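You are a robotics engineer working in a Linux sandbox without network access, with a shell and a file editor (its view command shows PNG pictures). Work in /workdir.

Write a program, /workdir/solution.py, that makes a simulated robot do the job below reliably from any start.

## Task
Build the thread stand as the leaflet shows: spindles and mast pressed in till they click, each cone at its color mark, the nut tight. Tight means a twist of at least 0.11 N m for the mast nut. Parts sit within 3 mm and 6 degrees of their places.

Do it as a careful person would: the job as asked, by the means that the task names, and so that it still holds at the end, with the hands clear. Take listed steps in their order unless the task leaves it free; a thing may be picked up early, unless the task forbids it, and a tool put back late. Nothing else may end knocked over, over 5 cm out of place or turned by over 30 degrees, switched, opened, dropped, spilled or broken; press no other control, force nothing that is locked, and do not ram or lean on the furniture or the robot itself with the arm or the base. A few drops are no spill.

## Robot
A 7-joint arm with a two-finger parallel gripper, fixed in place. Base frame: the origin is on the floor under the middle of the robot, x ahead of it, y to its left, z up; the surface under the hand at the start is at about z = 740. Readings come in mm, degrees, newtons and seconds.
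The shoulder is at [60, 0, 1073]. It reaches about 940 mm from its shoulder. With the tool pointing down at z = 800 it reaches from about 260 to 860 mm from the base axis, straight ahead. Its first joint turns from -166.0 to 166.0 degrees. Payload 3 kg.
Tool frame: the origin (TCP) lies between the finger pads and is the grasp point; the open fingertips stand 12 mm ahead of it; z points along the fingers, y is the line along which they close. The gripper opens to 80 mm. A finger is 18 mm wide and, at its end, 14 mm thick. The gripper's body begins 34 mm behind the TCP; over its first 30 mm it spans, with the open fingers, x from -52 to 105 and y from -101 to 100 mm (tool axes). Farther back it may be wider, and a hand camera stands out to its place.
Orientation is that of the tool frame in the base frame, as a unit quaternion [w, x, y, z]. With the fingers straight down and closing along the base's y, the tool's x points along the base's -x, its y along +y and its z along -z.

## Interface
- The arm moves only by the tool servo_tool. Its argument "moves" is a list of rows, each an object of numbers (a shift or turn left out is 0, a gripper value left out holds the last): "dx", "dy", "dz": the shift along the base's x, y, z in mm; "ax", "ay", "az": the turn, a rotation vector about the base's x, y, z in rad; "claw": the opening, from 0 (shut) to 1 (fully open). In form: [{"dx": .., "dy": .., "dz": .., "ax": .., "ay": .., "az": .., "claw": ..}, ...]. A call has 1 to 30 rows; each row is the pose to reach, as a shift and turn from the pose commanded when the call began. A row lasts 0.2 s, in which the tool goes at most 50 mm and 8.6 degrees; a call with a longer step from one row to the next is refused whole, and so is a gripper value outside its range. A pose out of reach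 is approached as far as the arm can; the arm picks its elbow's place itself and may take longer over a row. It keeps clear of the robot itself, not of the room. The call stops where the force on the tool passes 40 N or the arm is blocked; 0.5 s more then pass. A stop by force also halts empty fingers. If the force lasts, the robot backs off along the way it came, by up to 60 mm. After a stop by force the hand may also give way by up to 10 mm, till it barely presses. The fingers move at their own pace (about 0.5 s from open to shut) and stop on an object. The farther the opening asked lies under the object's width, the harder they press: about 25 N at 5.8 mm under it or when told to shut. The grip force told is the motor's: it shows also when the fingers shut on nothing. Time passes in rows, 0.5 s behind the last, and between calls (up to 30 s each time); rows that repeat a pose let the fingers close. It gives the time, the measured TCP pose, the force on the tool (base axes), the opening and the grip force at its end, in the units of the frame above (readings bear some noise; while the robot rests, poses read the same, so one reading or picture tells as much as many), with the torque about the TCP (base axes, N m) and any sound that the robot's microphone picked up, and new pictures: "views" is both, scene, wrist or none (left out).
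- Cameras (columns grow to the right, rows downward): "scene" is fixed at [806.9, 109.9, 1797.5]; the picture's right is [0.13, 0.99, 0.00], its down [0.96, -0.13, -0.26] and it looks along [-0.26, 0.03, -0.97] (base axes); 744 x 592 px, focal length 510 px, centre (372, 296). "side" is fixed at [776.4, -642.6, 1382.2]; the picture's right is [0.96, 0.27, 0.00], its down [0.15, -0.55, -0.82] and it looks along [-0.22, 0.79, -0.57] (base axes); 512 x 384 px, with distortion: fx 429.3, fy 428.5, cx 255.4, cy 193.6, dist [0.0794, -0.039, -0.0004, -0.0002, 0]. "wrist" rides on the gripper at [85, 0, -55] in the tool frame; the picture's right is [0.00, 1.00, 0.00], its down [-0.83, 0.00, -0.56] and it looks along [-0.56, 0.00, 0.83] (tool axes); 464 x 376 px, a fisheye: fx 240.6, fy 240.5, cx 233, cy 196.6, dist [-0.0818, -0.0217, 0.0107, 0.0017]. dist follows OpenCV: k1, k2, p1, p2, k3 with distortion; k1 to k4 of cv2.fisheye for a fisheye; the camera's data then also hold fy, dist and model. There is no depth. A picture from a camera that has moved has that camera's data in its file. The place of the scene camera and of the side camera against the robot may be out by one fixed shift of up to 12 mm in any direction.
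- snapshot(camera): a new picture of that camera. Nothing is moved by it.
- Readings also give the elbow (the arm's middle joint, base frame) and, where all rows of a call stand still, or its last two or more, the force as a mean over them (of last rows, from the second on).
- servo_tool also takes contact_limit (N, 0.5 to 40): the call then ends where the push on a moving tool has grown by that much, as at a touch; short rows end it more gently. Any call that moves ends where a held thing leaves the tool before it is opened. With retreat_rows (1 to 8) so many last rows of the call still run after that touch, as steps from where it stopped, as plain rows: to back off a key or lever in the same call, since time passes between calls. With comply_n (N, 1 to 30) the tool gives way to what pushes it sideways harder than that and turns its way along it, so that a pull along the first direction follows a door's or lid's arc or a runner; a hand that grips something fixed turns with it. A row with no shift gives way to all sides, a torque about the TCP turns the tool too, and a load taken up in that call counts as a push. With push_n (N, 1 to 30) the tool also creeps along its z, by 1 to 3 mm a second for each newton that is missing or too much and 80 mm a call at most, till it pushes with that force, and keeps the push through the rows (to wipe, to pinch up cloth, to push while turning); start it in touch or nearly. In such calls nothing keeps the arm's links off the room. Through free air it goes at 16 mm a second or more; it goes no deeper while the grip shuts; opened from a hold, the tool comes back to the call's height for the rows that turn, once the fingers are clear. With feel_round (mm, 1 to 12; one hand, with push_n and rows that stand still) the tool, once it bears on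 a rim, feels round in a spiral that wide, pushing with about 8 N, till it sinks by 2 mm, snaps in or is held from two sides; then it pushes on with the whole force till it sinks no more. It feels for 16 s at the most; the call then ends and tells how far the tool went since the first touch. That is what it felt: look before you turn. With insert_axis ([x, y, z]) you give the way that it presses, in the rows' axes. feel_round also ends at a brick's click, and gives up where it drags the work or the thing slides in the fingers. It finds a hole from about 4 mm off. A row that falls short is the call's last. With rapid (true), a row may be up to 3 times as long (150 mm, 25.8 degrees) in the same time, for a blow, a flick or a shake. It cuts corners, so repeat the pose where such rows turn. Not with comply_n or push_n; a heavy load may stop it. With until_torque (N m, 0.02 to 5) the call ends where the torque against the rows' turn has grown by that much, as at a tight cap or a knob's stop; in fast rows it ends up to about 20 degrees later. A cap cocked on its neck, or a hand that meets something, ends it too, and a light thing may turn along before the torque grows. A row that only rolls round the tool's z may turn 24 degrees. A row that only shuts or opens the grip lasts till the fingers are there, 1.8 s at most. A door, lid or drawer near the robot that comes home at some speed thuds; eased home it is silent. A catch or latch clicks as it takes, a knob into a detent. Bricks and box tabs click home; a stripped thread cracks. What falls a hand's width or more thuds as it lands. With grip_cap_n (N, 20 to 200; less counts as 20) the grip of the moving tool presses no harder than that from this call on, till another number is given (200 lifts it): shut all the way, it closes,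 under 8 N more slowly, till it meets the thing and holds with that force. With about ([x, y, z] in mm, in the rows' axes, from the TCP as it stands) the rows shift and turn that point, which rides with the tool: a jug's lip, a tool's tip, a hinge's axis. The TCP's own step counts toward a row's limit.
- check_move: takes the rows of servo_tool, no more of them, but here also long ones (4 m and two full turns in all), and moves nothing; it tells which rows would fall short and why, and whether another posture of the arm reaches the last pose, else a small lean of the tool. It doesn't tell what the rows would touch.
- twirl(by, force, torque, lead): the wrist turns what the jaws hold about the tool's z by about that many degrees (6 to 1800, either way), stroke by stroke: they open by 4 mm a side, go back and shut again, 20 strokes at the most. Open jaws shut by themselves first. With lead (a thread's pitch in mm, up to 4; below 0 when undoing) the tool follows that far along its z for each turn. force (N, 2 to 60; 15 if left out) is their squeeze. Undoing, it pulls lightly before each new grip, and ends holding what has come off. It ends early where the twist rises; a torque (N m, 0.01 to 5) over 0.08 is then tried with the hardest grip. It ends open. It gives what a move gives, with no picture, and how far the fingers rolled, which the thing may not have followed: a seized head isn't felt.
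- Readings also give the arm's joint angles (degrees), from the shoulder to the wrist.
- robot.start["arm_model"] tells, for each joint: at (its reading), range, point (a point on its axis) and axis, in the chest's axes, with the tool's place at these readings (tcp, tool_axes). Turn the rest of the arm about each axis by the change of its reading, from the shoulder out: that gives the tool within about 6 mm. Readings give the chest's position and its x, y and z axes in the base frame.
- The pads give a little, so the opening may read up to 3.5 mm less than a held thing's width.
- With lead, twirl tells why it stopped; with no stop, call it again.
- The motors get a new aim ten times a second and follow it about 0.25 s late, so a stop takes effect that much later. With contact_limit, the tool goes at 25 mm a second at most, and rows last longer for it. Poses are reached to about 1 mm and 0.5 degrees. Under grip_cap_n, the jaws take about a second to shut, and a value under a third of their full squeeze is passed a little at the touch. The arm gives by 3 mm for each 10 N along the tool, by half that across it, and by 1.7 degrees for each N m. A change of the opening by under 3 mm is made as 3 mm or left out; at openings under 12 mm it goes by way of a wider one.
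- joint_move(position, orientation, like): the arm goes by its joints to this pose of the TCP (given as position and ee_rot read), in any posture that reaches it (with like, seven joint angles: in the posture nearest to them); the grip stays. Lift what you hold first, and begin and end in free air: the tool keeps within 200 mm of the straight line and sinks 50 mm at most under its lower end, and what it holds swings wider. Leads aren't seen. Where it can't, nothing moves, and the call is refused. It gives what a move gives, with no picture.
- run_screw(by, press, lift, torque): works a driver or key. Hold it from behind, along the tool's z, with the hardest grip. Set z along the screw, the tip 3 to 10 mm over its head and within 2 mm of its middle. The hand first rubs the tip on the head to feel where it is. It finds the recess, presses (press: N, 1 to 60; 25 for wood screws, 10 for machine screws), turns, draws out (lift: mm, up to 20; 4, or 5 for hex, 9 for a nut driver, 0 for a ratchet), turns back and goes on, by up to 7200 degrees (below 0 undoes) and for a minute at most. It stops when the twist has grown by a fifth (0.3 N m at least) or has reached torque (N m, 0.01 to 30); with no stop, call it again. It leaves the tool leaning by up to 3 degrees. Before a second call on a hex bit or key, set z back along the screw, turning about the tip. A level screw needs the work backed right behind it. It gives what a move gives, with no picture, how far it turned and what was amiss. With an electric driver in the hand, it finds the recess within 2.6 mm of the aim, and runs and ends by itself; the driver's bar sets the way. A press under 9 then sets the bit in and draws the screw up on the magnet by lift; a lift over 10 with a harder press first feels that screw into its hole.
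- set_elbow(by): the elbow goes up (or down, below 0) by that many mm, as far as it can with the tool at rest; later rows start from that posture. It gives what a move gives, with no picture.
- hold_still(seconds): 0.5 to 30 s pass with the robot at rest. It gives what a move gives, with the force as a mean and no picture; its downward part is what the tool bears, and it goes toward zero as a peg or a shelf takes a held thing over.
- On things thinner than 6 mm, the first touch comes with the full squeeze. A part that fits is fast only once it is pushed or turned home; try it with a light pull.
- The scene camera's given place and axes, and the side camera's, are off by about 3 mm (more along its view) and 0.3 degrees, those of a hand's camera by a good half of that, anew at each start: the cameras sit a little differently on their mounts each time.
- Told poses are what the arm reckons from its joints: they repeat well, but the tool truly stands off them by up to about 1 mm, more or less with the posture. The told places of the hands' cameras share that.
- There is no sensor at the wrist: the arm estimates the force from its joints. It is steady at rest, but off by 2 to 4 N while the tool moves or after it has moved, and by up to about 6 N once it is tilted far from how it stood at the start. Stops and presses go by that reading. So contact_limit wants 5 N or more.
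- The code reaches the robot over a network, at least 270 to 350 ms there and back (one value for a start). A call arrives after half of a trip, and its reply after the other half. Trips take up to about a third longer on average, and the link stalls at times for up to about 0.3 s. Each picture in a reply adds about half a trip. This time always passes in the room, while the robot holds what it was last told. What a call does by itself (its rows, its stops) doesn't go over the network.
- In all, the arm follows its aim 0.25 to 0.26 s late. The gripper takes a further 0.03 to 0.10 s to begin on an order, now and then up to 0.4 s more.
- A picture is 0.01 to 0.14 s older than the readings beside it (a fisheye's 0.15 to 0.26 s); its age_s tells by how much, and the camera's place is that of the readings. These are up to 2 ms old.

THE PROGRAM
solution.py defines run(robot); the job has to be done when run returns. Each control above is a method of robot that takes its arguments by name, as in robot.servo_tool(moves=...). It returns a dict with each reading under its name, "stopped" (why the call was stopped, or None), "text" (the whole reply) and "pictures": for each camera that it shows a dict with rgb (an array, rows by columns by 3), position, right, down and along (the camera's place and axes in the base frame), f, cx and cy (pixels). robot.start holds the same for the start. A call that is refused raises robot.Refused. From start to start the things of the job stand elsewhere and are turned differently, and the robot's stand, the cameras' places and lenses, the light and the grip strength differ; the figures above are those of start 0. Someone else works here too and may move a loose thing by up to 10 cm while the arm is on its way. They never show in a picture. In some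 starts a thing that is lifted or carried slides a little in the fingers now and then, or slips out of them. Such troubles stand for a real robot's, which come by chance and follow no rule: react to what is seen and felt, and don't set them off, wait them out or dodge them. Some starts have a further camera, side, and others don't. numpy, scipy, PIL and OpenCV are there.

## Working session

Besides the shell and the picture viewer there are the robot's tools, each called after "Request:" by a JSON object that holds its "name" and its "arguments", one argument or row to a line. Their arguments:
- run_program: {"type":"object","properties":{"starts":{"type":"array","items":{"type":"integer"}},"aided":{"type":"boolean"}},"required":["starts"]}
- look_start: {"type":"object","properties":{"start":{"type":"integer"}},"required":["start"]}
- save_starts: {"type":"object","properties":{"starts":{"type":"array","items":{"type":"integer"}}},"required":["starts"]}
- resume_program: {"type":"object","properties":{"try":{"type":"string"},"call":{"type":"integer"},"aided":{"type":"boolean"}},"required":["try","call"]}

Start 0 reads:
time: 0.0
position: [445.2, 216.0, 1092.7]
ee_rot: [0.0, 0.0, 1.0, 0.0]
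force: [0.0, 0.0, 0.0]
torque: [0.0, 0.0, 0.01]
opening: 79.9
finger_force: 0.1
joint angles: [29.3, -19.2, 0.0, 136.0, 0.0, 63.3, 29.3]
elbow: [37.1, -12.9, 1398.9]
chest position: [0.1, 0.2, 1073.2]
chest axes: [[1.0, 0.0, 0.0], [0.0, 1.0, 0.0], [0.0, 0.0, 1.0]]
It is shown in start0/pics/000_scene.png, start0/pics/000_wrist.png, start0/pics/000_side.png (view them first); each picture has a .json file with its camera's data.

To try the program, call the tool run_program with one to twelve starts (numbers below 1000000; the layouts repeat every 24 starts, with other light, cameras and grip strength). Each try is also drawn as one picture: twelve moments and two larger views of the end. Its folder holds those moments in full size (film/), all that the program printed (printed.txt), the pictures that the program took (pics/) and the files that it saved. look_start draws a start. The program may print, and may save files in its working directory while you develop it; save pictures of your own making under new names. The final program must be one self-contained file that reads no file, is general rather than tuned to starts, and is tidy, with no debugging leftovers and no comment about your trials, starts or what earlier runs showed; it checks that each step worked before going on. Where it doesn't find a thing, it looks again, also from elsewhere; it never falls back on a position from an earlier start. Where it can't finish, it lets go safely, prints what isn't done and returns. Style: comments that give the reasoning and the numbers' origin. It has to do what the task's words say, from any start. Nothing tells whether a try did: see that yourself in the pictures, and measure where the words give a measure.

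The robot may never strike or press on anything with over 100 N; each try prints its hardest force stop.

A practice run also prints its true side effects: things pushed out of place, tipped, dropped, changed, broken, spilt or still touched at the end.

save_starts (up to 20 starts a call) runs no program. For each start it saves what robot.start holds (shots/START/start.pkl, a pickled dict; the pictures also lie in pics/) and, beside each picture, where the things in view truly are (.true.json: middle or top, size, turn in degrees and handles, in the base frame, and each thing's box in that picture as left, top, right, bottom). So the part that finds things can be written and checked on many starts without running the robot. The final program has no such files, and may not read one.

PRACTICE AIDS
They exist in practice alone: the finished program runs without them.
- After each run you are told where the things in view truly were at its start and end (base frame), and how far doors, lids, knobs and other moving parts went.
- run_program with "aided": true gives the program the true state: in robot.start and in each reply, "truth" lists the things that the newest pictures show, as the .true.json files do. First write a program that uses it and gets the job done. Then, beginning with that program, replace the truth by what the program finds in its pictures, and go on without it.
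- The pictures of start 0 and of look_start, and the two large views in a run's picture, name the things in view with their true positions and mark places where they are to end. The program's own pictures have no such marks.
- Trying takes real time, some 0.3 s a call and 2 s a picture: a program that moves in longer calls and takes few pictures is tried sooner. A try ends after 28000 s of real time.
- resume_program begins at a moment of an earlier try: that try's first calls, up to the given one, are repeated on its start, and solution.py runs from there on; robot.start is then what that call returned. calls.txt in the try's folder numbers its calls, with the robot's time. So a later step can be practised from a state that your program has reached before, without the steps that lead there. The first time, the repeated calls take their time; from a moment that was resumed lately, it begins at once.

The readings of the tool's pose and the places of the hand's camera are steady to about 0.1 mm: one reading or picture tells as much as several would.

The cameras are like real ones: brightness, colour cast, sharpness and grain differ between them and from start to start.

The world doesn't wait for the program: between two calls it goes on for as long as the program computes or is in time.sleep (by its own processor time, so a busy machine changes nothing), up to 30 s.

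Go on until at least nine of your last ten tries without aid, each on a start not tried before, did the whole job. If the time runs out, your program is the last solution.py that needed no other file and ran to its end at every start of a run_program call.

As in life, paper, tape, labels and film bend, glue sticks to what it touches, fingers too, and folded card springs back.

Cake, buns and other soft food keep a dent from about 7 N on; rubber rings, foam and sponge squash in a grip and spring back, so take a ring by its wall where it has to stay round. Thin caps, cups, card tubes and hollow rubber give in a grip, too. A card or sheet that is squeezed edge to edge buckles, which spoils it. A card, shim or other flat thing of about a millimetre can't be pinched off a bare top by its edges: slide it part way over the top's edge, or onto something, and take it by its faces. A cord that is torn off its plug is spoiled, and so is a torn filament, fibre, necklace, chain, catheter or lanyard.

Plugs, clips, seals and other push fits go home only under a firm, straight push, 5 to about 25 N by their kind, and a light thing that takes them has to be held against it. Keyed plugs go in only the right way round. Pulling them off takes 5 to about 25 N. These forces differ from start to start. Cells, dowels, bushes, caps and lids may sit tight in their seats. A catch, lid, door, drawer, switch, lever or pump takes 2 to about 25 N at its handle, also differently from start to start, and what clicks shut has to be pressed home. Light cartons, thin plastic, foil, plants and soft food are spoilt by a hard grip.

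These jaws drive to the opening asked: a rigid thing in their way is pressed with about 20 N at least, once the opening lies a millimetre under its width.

```bash
cd /workdir; ls -laR . | head -50; cat start0/pics/*.json; nproc; free -g; python3 -c "import cv2, scipy, numpy; print(cv2.__version__, scipy.__version__, numpy.__version__)"
```

```text
.:
total 16
drwxr-xr-x  4 agent agent 4096 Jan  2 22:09 .
drwxr-xr-x 22 root  root  4096 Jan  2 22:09 ..
drwxr-xr-x  2 agent agent 4096 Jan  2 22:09 pics
drwxr-xr-x  3 agent agent 4096 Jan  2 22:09 start0

./pics:
total 8
drwxr-xr-x 2 agent agent 4096 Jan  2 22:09 .
drwxr-xr-x 4 agent agent 4096 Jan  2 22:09 ..

./start0:
total 12
drwxr-xr-x 3 agent agent 4096 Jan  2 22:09 .
drwxr-xr-x 4 agent agent 4096 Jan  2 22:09 ..
drwxr-xr-x 2 agent agent 4096 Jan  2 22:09 pics

./start0/pics:
total 1252
drwxr-xr-x 2 agent agent   4096 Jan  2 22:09 .
drwxr-xr-x 3 agent agent   4096 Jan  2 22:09 ..
-rw-r--r-- 1 agent agent    191 Jan  1  1970 000_scene.json
-rw-r--r-- 1 agent agent 654717 Jan  1  1970 000_scene.png
-rw-r--r-- 1 agent agent    275 Jan  1  1970 000_side.json
-rw-r--r-- 1 agent agent 313983 Jan  1  1970 000_side.png
-rw-r--r-- 1 agent agent    272 Jan  1  1970 000_wrist.json
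-rw-r--r-- 1 agent agent 289110 Jan  1  1970 000_wrist.png
{"position": [806.9, 109.9, 1797.5], "right": [0.1309, 0.9914, 0.0], "down": [0.957, -0.1264, -0.2612], "along": [-0.259, 0.0342, -0.9653], "f": 510.5, "cx": 372.0, "cy": 296.0, "age_s": 0.1}{"position": [776.4, -642.6, 1382.2], "right": [0.9623, 0.2719, 0.0], "down": [0.1544, -0.5465, -0.8231], "along": [-0.2238, 0.7921, -0.5679], "f": 429.3, "cx": 255.4, "cy": 193.6, "fy": 428.5, "dist": [0.0794, -0.039, -0.0004, -0.0002, 0], "model": "radial", "age_s": 0.079}{"position": [360.0, 217.1, 1147.5], "right": [0.0023, 1.0, -0.0006], "down": [0.8266, -0.0017, 0.5628], "along": [0.5628, -0.0018, -0.8266], "f": 240.6, "cx": 233.0, "cy": 196.6, "fy": 240.5, "dist": [-0.0818, -0.0217, 0.0107, 0.0017], "model": "fisheye", "age_s": 0.192}2
               total        used        free      shared  buff/cache   available
Mem:               3           0           3           0           0           3
Swap:              0           0           0
4.12.0 1.16.1 2.3.5
```

View /workdir/start0/pics/000_scene.png

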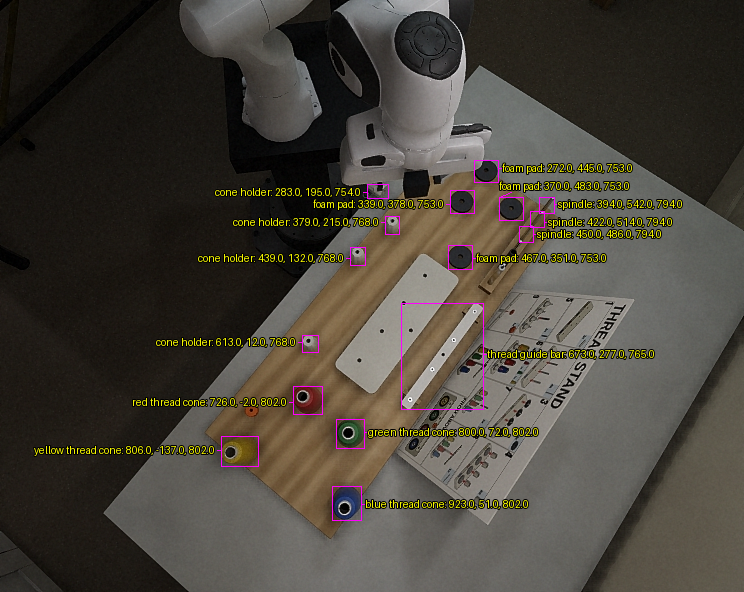

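View /workdir/start0/pics/000_wrist.png

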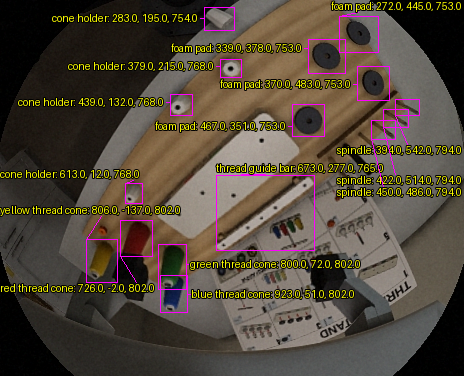

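View /workdir/start0/pics/000_side.png

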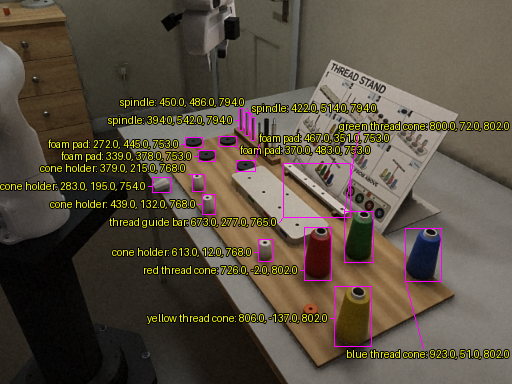

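Request:
{"name": "save_starts", "arguments": {
  "starts": [0,1,2,3,4,5,6,7,8,9,10,11,12,13,14,15,16,17,18,19]
}}

```text
shots/0: start.pkl, pics/000_scene.true.json, pics/000_wrist.true.json, pics/000_side.true.json
shots/1: start.pkl, pics/000_scene.true.json, pics/000_wrist.true.json, pics/000_side.true.json
shots/2: start.pkl, pics/000_scene.true.json, pics/000_wrist.true.json, pics/000_side.true.json
shots/3: start.pkl, pics/000_scene.true.json, pics/000_wrist.true.json, pics/000_side.true.json
shots/4: start.pkl, pics/000_scene.true.json, pics/000_wrist.true.json, pics/000_side.true.json
shots/5: start.pkl, pics/000_scene.true.json, pics/000_wrist.true.json, pics/000_side.true.json
shots/6: start.pkl, pics/000_scene.true.json, pics/000_wrist.true.json, pics/000_side.true.json
shots/7: start.pkl, pics/000_scene.true.json, pics/000_wrist.true.json, pics/000_side.true.json
shots/8: start.pkl, pics/000_scene.true.json, pics/000_wrist.true.json, pics/000_side.true.json
shots/9: start.pkl, pics/000_scene.true.json, pics/000_wrist.true.json, pics/000_side.true.json
shots/10: start.pkl, pics/000_scene.true.json, pics/000_wrist.true.json, pics/000_side.true.json
shots/11: start.pkl, pics/000_scene.true.json, pics/000_wrist.true.json, pics/000_side.true.json
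shots/12: start.pkl, pics/000_scene.true.json, pics/000_wrist.true.json, pics/000_side.true.json
shots/13: start.pkl, pics/000_scene.true.json, pics/000_wrist.true.json, pics/000_side.true.json
shots/14: start.pkl, pics/000_scene.true.json, pics/000_wrist.true.json, pics/000_side.true.json
shots/15: start.pkl, pics/000_scene.true.json, pics/000_wrist.true.json, pics/000_side.true.json
shots/16: start.pkl, pics/000_scene.true.json, pics/000_wrist.true.json, pics/000_side.true.json
shots/17: start.pkl, pics/000_scene.true.json, pics/000_wrist.true.json, pics/000_side.true.json
shots/18: start.pkl, pics/000_scene.true.json, pics/000_wrist.true.json, pics/000_side.true.json
shots/19: start.pkl, pics/000_scene.true.json, pics/000_wrist.true.json, pics/000_side.true.json
```

```bash
cd /workdir; ls -R shots | head -40; cat shots/0/pics/*scene*.true.json
```

```text
shots:
0
1
10
11
12
13
14
15
16
17
18
19
2
3
4
5
6
7
8
9

shots/0:
pics
start.pkl

shots/0/pics:
000_scene.json
000_scene.png
000_scene.true.json
000_side.json
000_side.png
000_side.true.json
000_wrist.json
000_wrist.png
000_wrist.true.json

shots/1:
pics
start.pkl
{"time_s": 0.0, "things": [{"name": "foam pad", "centre": [370.0, 483.0, 753.0], "size": [52.0, 49.0, 9.0], "yaw": -49.0, "tilt": 0, "foot_top_z": [749.0, 758.0], "box": [499, 197, 523, 220]}, {"name": "cone holder", "centre": [379.0, 215.0, 768.0], "size": [32.0, 32.0, 38.0], "yaw": 179.0, "tilt": 0, "foot_top_z": [749.0, 787.0], "box": [385, 216, 399, 234]}, {"name": "yellow thread cone", "centre": [806.0, -137.0, 802.0], "size": [55.0, 52.0, 106.0], "yaw": -66.0, "tilt": 0, "foot_top_z": [749.0, 855.0], "box": [221, 436, 258, 466]}, {"name": "foam pad", "centre": [467.0, 351.0, 753.0], "size": [52.0, 49.0, 9.0], "yaw": 126.0, "tilt": 0, "foot_top_z":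 [749.0, 758.0], "box": [448, 245, 472, 269]}, {"name": "cone holder", "centre": [283.0, 195.0, 754.0], "size": [32.0, 32.0, 38.0], "yaw": -44.0, "tilt": 97, "foot_top_z": [730.0, 777.0], "box": [367, 184, 388, 198]}, {"name": "green thread cone", "centre": [800.0, 72.0, 802.0], "size": [55.0, 52.0, 106.0], "yaw": -45.0, "tilt": 0, "foot_top_z": [749.0, 855.0], "box": [336, 419, 364, 448]}, {"name": "foam pad", "centre": [272.0, 445.0, 753.0], "size": [52.0, 49.0, 9.0], "yaw": -148.0, "tilt": 0, "foot_top_z": [749.0, 758.0], "box": [474, 160, 498, 182]}, {"name": "cone holder", "centre": [439.0, 132.0, 768.0], "size": [32.0, 32.0, 38.0], "yaw": 9.0, "tilt": 0, "foot_top_z": [749.0, 787.0], "box": [350, 247, 365, 265]}, {"name": "red thread cone", "centre": [726.0, -2.0, 802.0], "size": [55.0, 52.0, 106.0], "yaw": -45.0, "tilt": 0, "foot_top_z": [749.0, 855.0], "box": [293, 386, 322, 414]}, {"name": "foam pad", "centre": [339.0, 378.0, 753.0], "size": [52.0, 49.0, 9.0], "yaw": -155.0, "tilt": 0, "foot_top_z": [749.0, 758.0], "box": [450, 190, 474, 213]}, {"name": "cone holder", "centre": [613.0, 12.0, 768.0], "size": [32.0, 32.0, 38.0], "yaw": -10.0, "tilt": 0, "foot_top_z": [749.0, 787.0], "box": [302, 335, 318, 352]}, {"name": "blue thread cone", "centre": [923.0, 51.0, 802.0], "size": [55.0, 52.0, 106.0], "yaw": 125.0, "tilt": 0, "foot_top_z": [749.0, 855.0], "box": [332, 486, 361, 520]}, {"name": "thread guide bar", "centre": [673.0, 277.0, 765.0], "size": [260.0, 22.0, 8.0], "yaw": -45.0, "tilt": 0, "foot_top_z": [761.0, 769.0], "box": [401, 303, 483, 409]}, {"name": "spindle", "centre": [394.0, 542.0, 794.0], "size": [8.0, 8.0, 91.0], "yaw": -45.0, "tilt": 0, "foot_top_z": [749.0, 840.0], "box": [539, 197, 554, 213]}, {"name": "spindle", "centre": [422.0, 514.0, 794.0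], "size": [8.0, 8.0, 91.0], "yaw": -45.0, "tilt": 0, "foot_top_z": [749.0, 840.0], "box": [530, 211, 544, 227]}, {"name": "spindle", "centre": [450.0, 486.0, 794.0], "size": [8.0, 8.0, 91.0], "yaw": -45.0, "tilt": 0, "foot_top_z": [749.0, 840.0], "box": [519, 226, 533, 242]}]}
```

```bash
cd /workdir; mkdir -p v; python3 -c "
import pickle, json
d=pickle.load(open('shots/0/start.pkl','rb'))
for k,v in d.items():
    if k!='pictures': print(k, ':', v)
for k,v in d['pictures'].items(): print(k, {a:b for a,b in v.items() if a!='rgb'})
"
python3 -c "
import cv2, numpy as np
for cam,s in (('scene',0.6),):
  for part in range(2):
    ims=[cv2.resize(cv2.imread(f'shots/{i}/pics/000_{cam}.png'),(620,493)) for i in range(part*9+1,part*9+10)]
    cv2.imwrite(f'v/m_{cam}{part}.png',np.vstack([np.hstack(ims[r*3:r*3+3]) for r in range(3)]))
im=cv2.imread('shots/0/pics/000_scene.png')
cv2.imwrite('v/a.png',cv2.resize(im[140:560,190:650],None,fx=3,fy=3,interpolation=cv2.INTER_CUBIC))
im=cv2.imread('shots/0/pics/000_side.png')
cv2.imwrite('v/b.png',cv2.resize(im[40:384,130:480],None,fx=4,fy=4,interpolation=cv2.INTER_CUBIC))
"
```

```text
stopped : None
text : time: 0.0
position: [445.2, 216.0, 1092.7]
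ee_rot: [0.0, 0.0, 1.0, 0.0]
force: [0.0, 0.0, 0.0]
torque: [0.0, 0.0, 0.01]
opening: 79.9
finger_force: 0.1
joint angles: [29.3, -19.2, 0.0, 136.0, 0.0, 63.3, 29.3]
elbow: [37.1, -12.9, 1398.9]
chest position: [0.1, 0.2, 1073.2]
chest axes: [[1.0, 0.0, 0.0], [0.0, 1.0, 0.0], [0.0, 0.0, 1.0]]
time : 0.0
position : [445.2, 216.0, 1092.7]
ee_rot : [0.0, 0.0, 1.0, 0.0]
force : [0.0, 0.0, 0.0]
torque : [0.0, 0.0, 0.01]
opening : 79.9
finger_force : 0.1
joint angles : [29.3, -19.2, 0.0, 136.0, 0.0, 63.3, 29.3]
elbow : [37.1, -12.9, 1398.9]
chest position : [0.1, 0.2, 1073.2]
chest axes : [[1.0, 0.0, 0.0], [0.0, 1.0, 0.0], [0.0, 0.0, 1.0]]
arm_model : {'at': [29.26, -19.25, 0.03, 135.96, 0.0, 63.3, 29.3], 'range': [[-164.0, 164.0], [-99.0, 99.0], [-164.0, 164.0], [6.0, 174.0], [-164.0, 164.0], [-33.0, 179.0], [-209.0, 119.0]], 'point': [[60.0, 0.0, 0.0], [60.0, 0.0, 0.0], [-30.9, -50.9, 298.3], [37.0, -12.8, 325.5], [368.6, 173.1, 226.7], [368.6, 173.1, 226.7], [445.3, 216.1, 119.6]], 'axis': [[0.0, 0.0, 1.0], [-0.4888, 0.8724, 0.0], [-0.2876, -0.1612, 0.9441], [-0.4892, 0.8722, -0.0002], [0.7792, 0.437, -0.4494], [-0.4892, 0.8722, -0.0002], [0.0, -0.0003, -1.0]], 'slides': [False, False, False, False, False, False, False], 'tcp': [445.3, 216.1, 19.6], 'tool_axes': [[-1.0, 0.0001, 0.0], [0.0001, 1.0, -0.0003], [0.0, -0.0003, -1.0]]}
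scene {'position': array([ 806.9,  109.9, 1797.5]), 'right': array([0.1309, 0.9914, 0.    ]), 'down': array([ 0.957 , -0.1264, -0.2612]), 'along': array([-0.259 ,  0.0342, -0.9653]), 'f': 510.5, 'cx': 372.0, 'cy': 296.0, 'age_s': 0.1}
wrist {'position': array([ 360. ,  217.1, 1147.5]), 'right': array([ 2.3e-03,  1.0e+00, -6.0e-04]), 'down': array([ 0.8266, -0.0017,  0.5628]), 'along': array([ 0.5628, -0.0018, -0.8266]), 'f': 240.6, 'cx': 233.0, 'cy': 196.6, 'fy': 240.5, 'dist': array([-0.0818, -0.0217,  0.0107,  0.0017]), 'model': 'fisheye', 'age_s': 0.192}
side {'position': array([ 776.4, -642.6, 1382.2]), 'right': array([0.9623, 0.2719, 0.    ]), 'down': array([ 0.1544, -0.5465, -0.8231]), 'along': array([-0.2238,  0.7921, -0.5679]), 'f': 429.3, 'cx': 255.4, 'cy': 193.6, 'fy': 428.5, 'dist': array([ 0.0794, -0.039 , -0.0004, -0.0002,  0.    ]), 'model': 'radial', 'age_s': 0.079}
```

View /workdir/v/a.png

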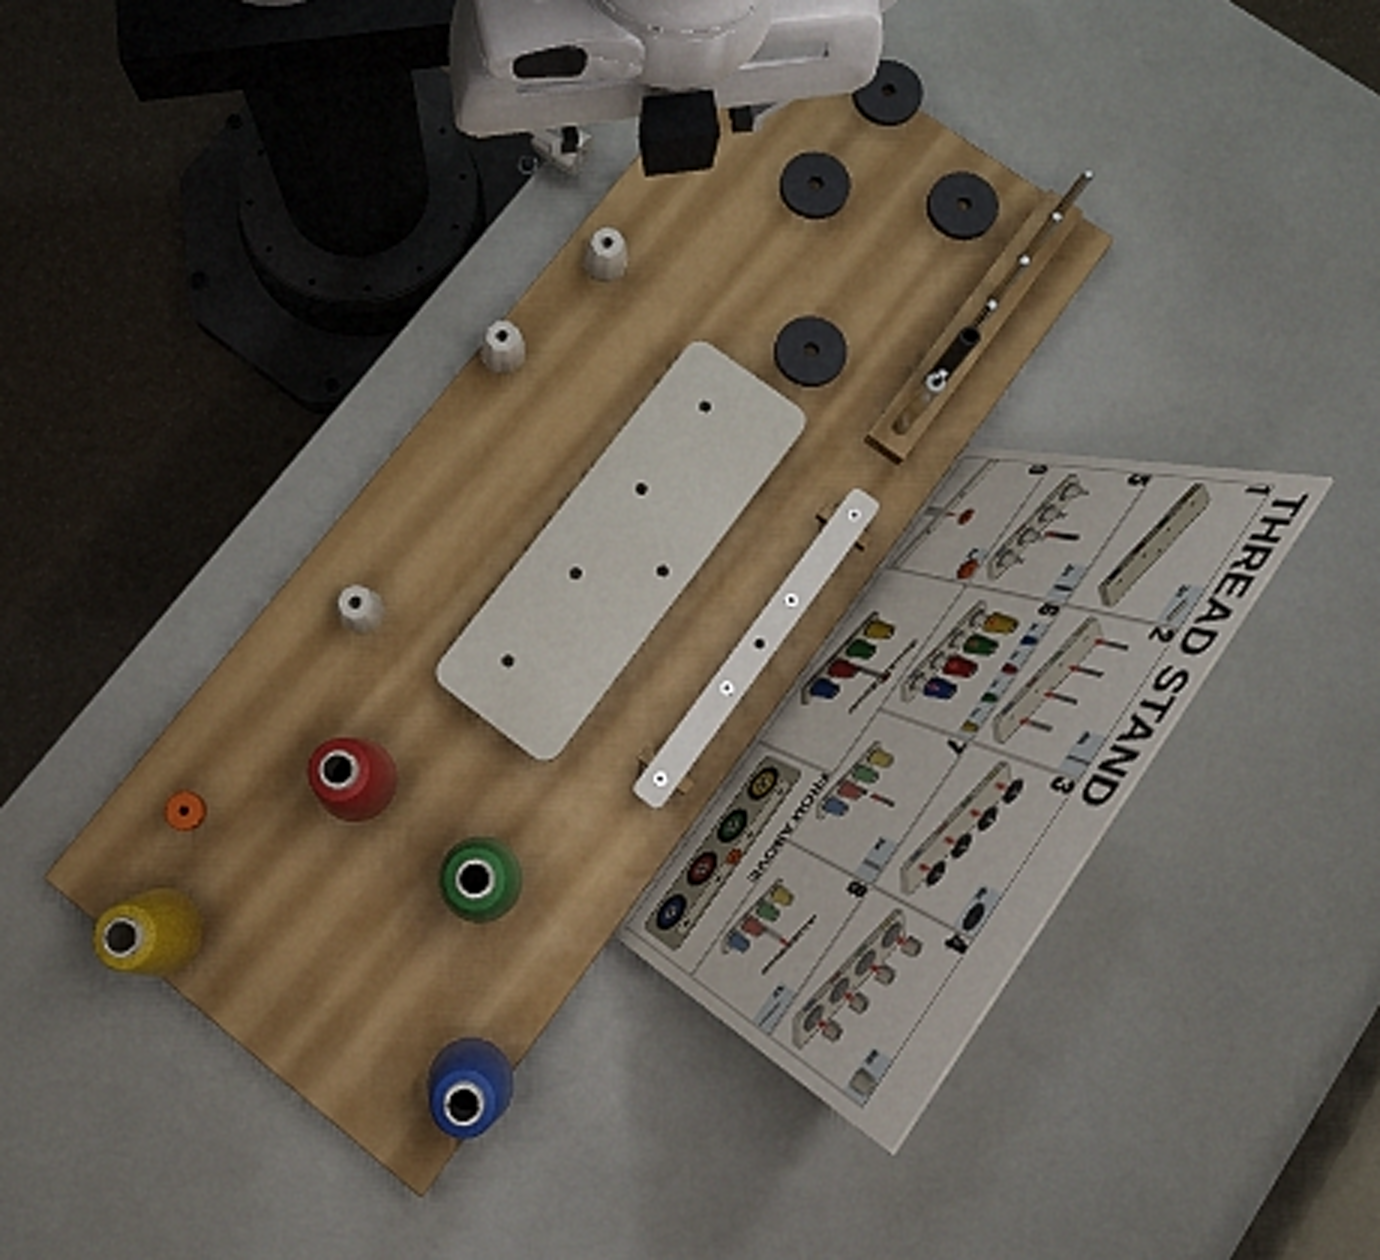

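View /workdir/v/b.png

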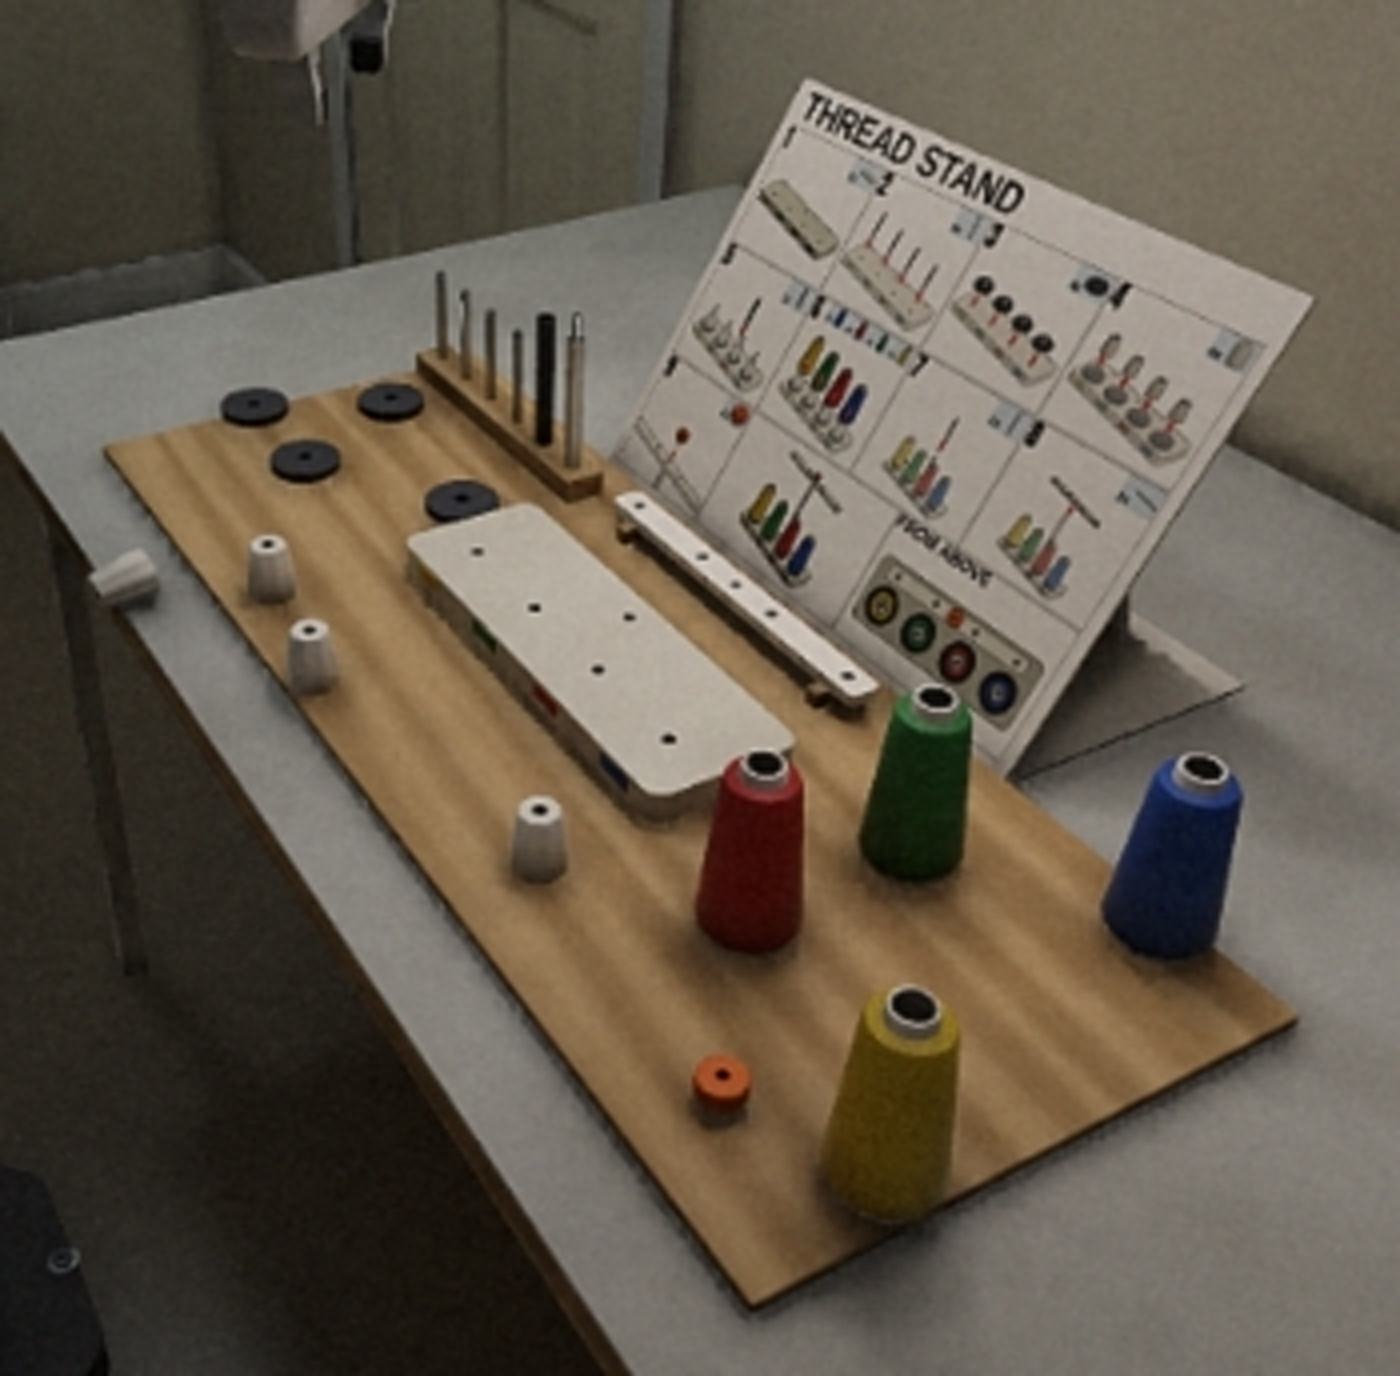

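View /workdir/v/m_scene0.png

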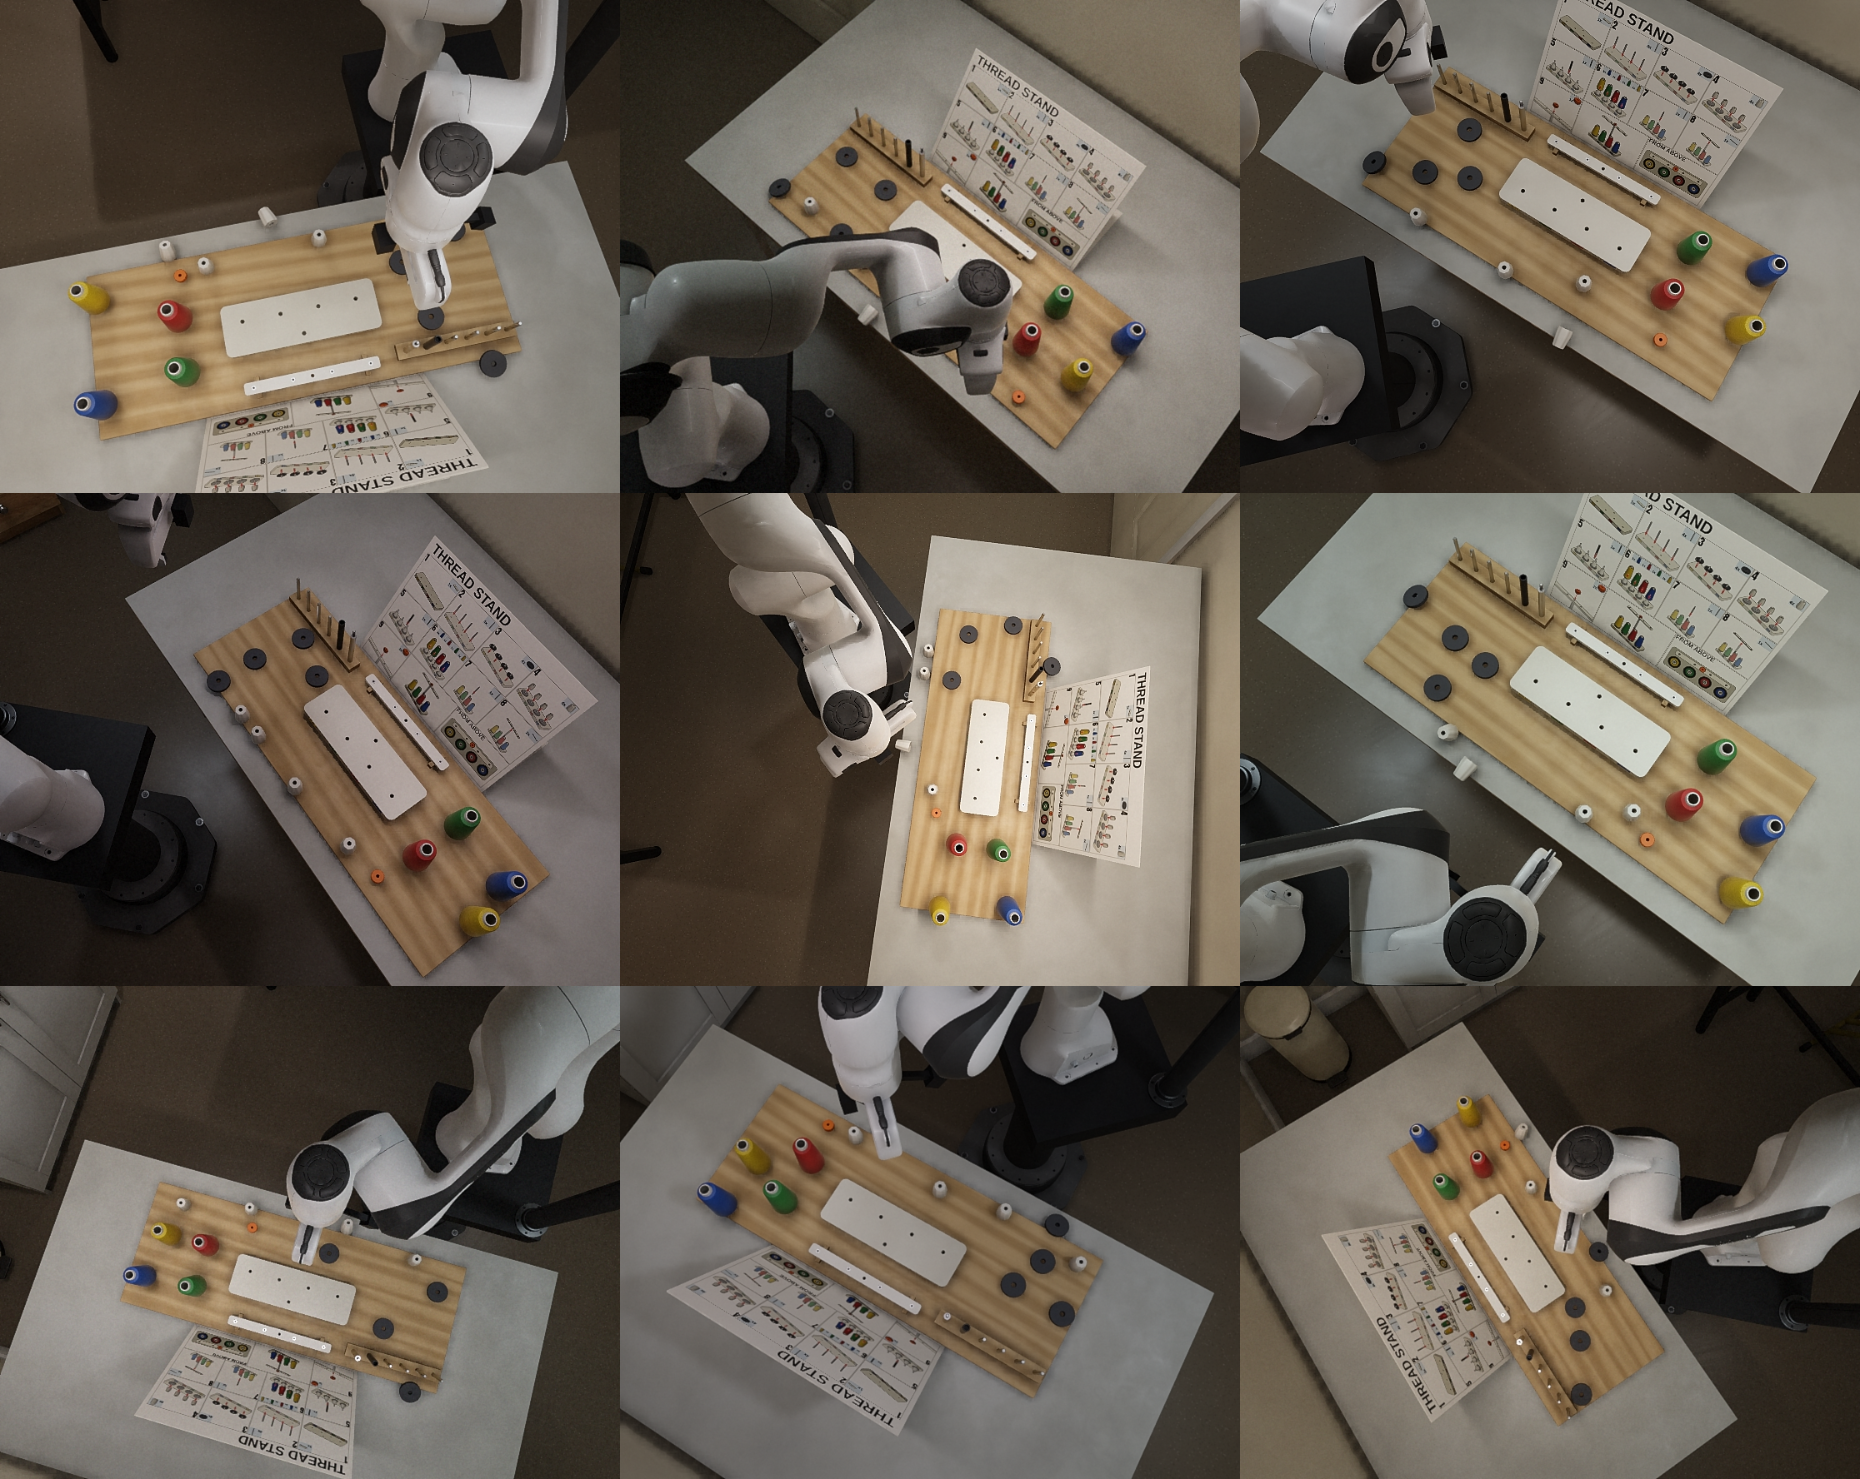

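View /workdir/v/m_scene1.png

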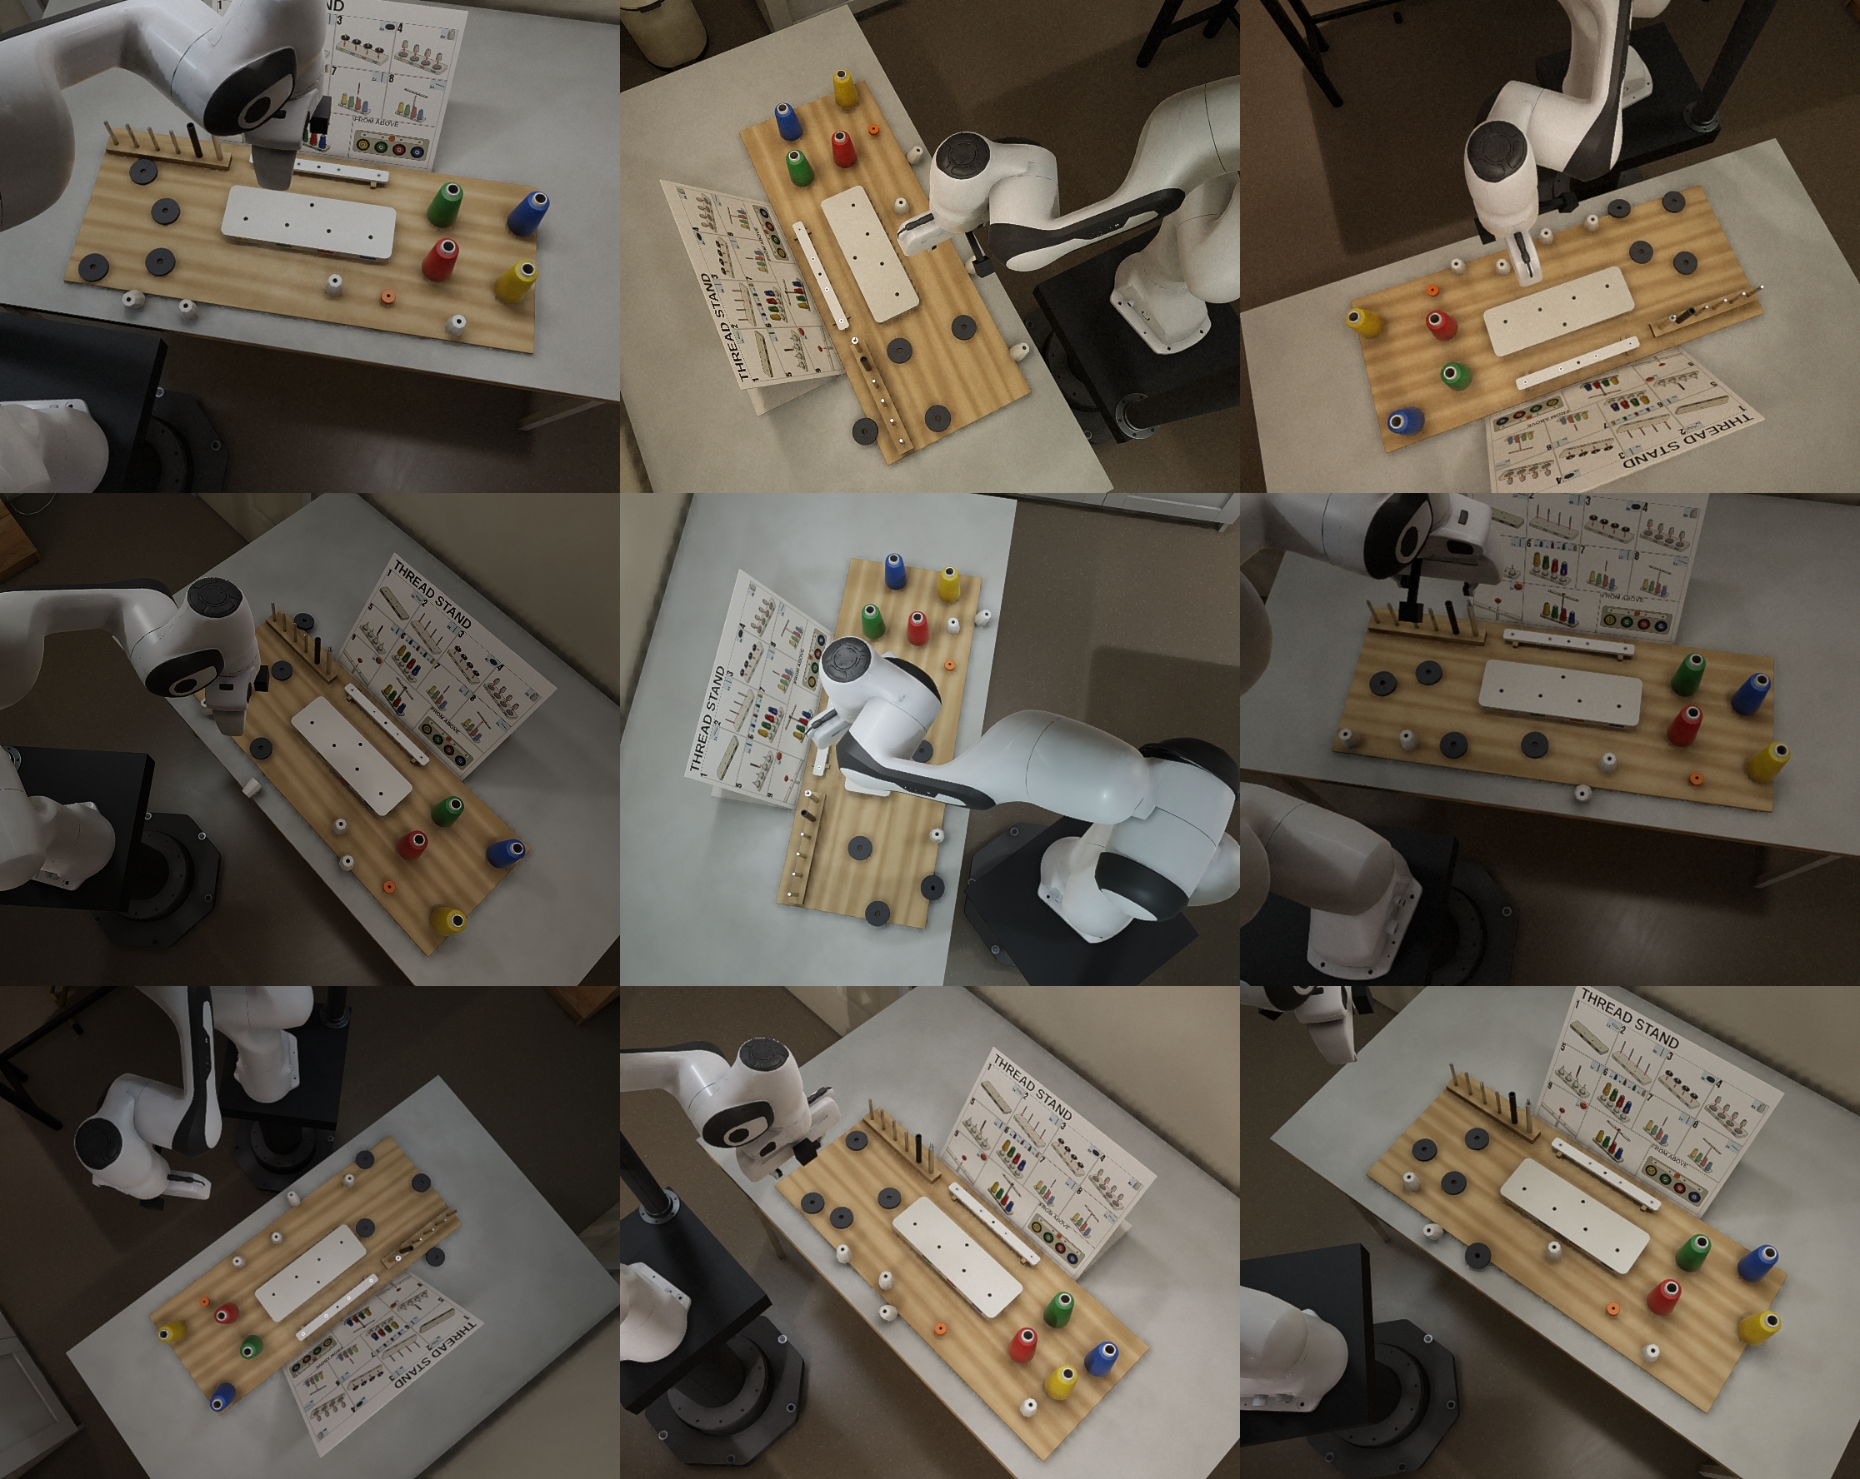

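Request:
{"name": "save_starts", "arguments": {
  "starts": [20,21,22,23,24,25,26,27,28,29,30,31,32,33,34,35,36,37,38,39]
}}

```text
shots/20: start.pkl, pics/000_scene.true.json, pics/000_wrist.true.json, pics/000_side.true.json
shots/21: start.pkl, pics/000_scene.true.json, pics/000_wrist.true.json, pics/000_side.true.json
shots/22: start.pkl, pics/000_scene.true.json, pics/000_wrist.true.json, pics/000_side.true.json
shots/23: start.pkl, pics/000_scene.true.json, pics/000_wrist.true.json, pics/000_side.true.json
shots/24: start.pkl, pics/000_scene.true.json, pics/000_wrist.true.json, pics/000_side.true.json
shots/25: start.pkl, pics/000_scene.true.json, pics/000_wrist.true.json, pics/000_side.true.json
shots/26: start.pkl, pics/000_scene.true.json, pics/000_wrist.true.json, pics/000_side.true.json
shots/27: start.pkl, pics/000_scene.true.json, pics/000_wrist.true.json, pics/000_side.true.json
shots/28: start.pkl, pics/000_scene.true.json, pics/000_wrist.true.json, pics/000_side.true.json
shots/29: start.pkl, pics/000_scene.true.json, pics/000_wrist.true.json, pics/000_side.true.json
shots/30: start.pkl, pics/000_scene.true.json, pics/000_wrist.true.json, pics/000_side.true.json
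shots/31: start.pkl, pics/000_scene.true.json, pics/000_wrist.true.json, pics/000_side.true.json
shots/32: start.pkl, pics/000_scene.true.json, pics/000_wrist.true.json, pics/000_side.true.json
shots/33: start.pkl, pics/000_scene.true.json, pics/000_wrist.true.json, pics/000_side.true.json
shots/34: start.pkl, pics/000_scene.true.json, pics/000_wrist.true.json, pics/000_side.true.json
shots/35: start.pkl, pics/000_scene.true.json, pics/000_wrist.true.json, pics/000_side.true.json
shots/36: start.pkl, pics/000_scene.true.json, pics/000_wrist.true.json, pics/000_side.true.json
shots/37: start.pkl, pics/000_scene.true.json, pics/000_wrist.true.json, pics/000_side.true.json
shots/38: start.pkl, pics/000_scene.true.json, pics/000_wrist.true.json, pics/000_side.true.json
shots/39: start.pkl, pics/000_scene.true.json, pics/000_wrist.true.json, pics/000_side.true.json
```

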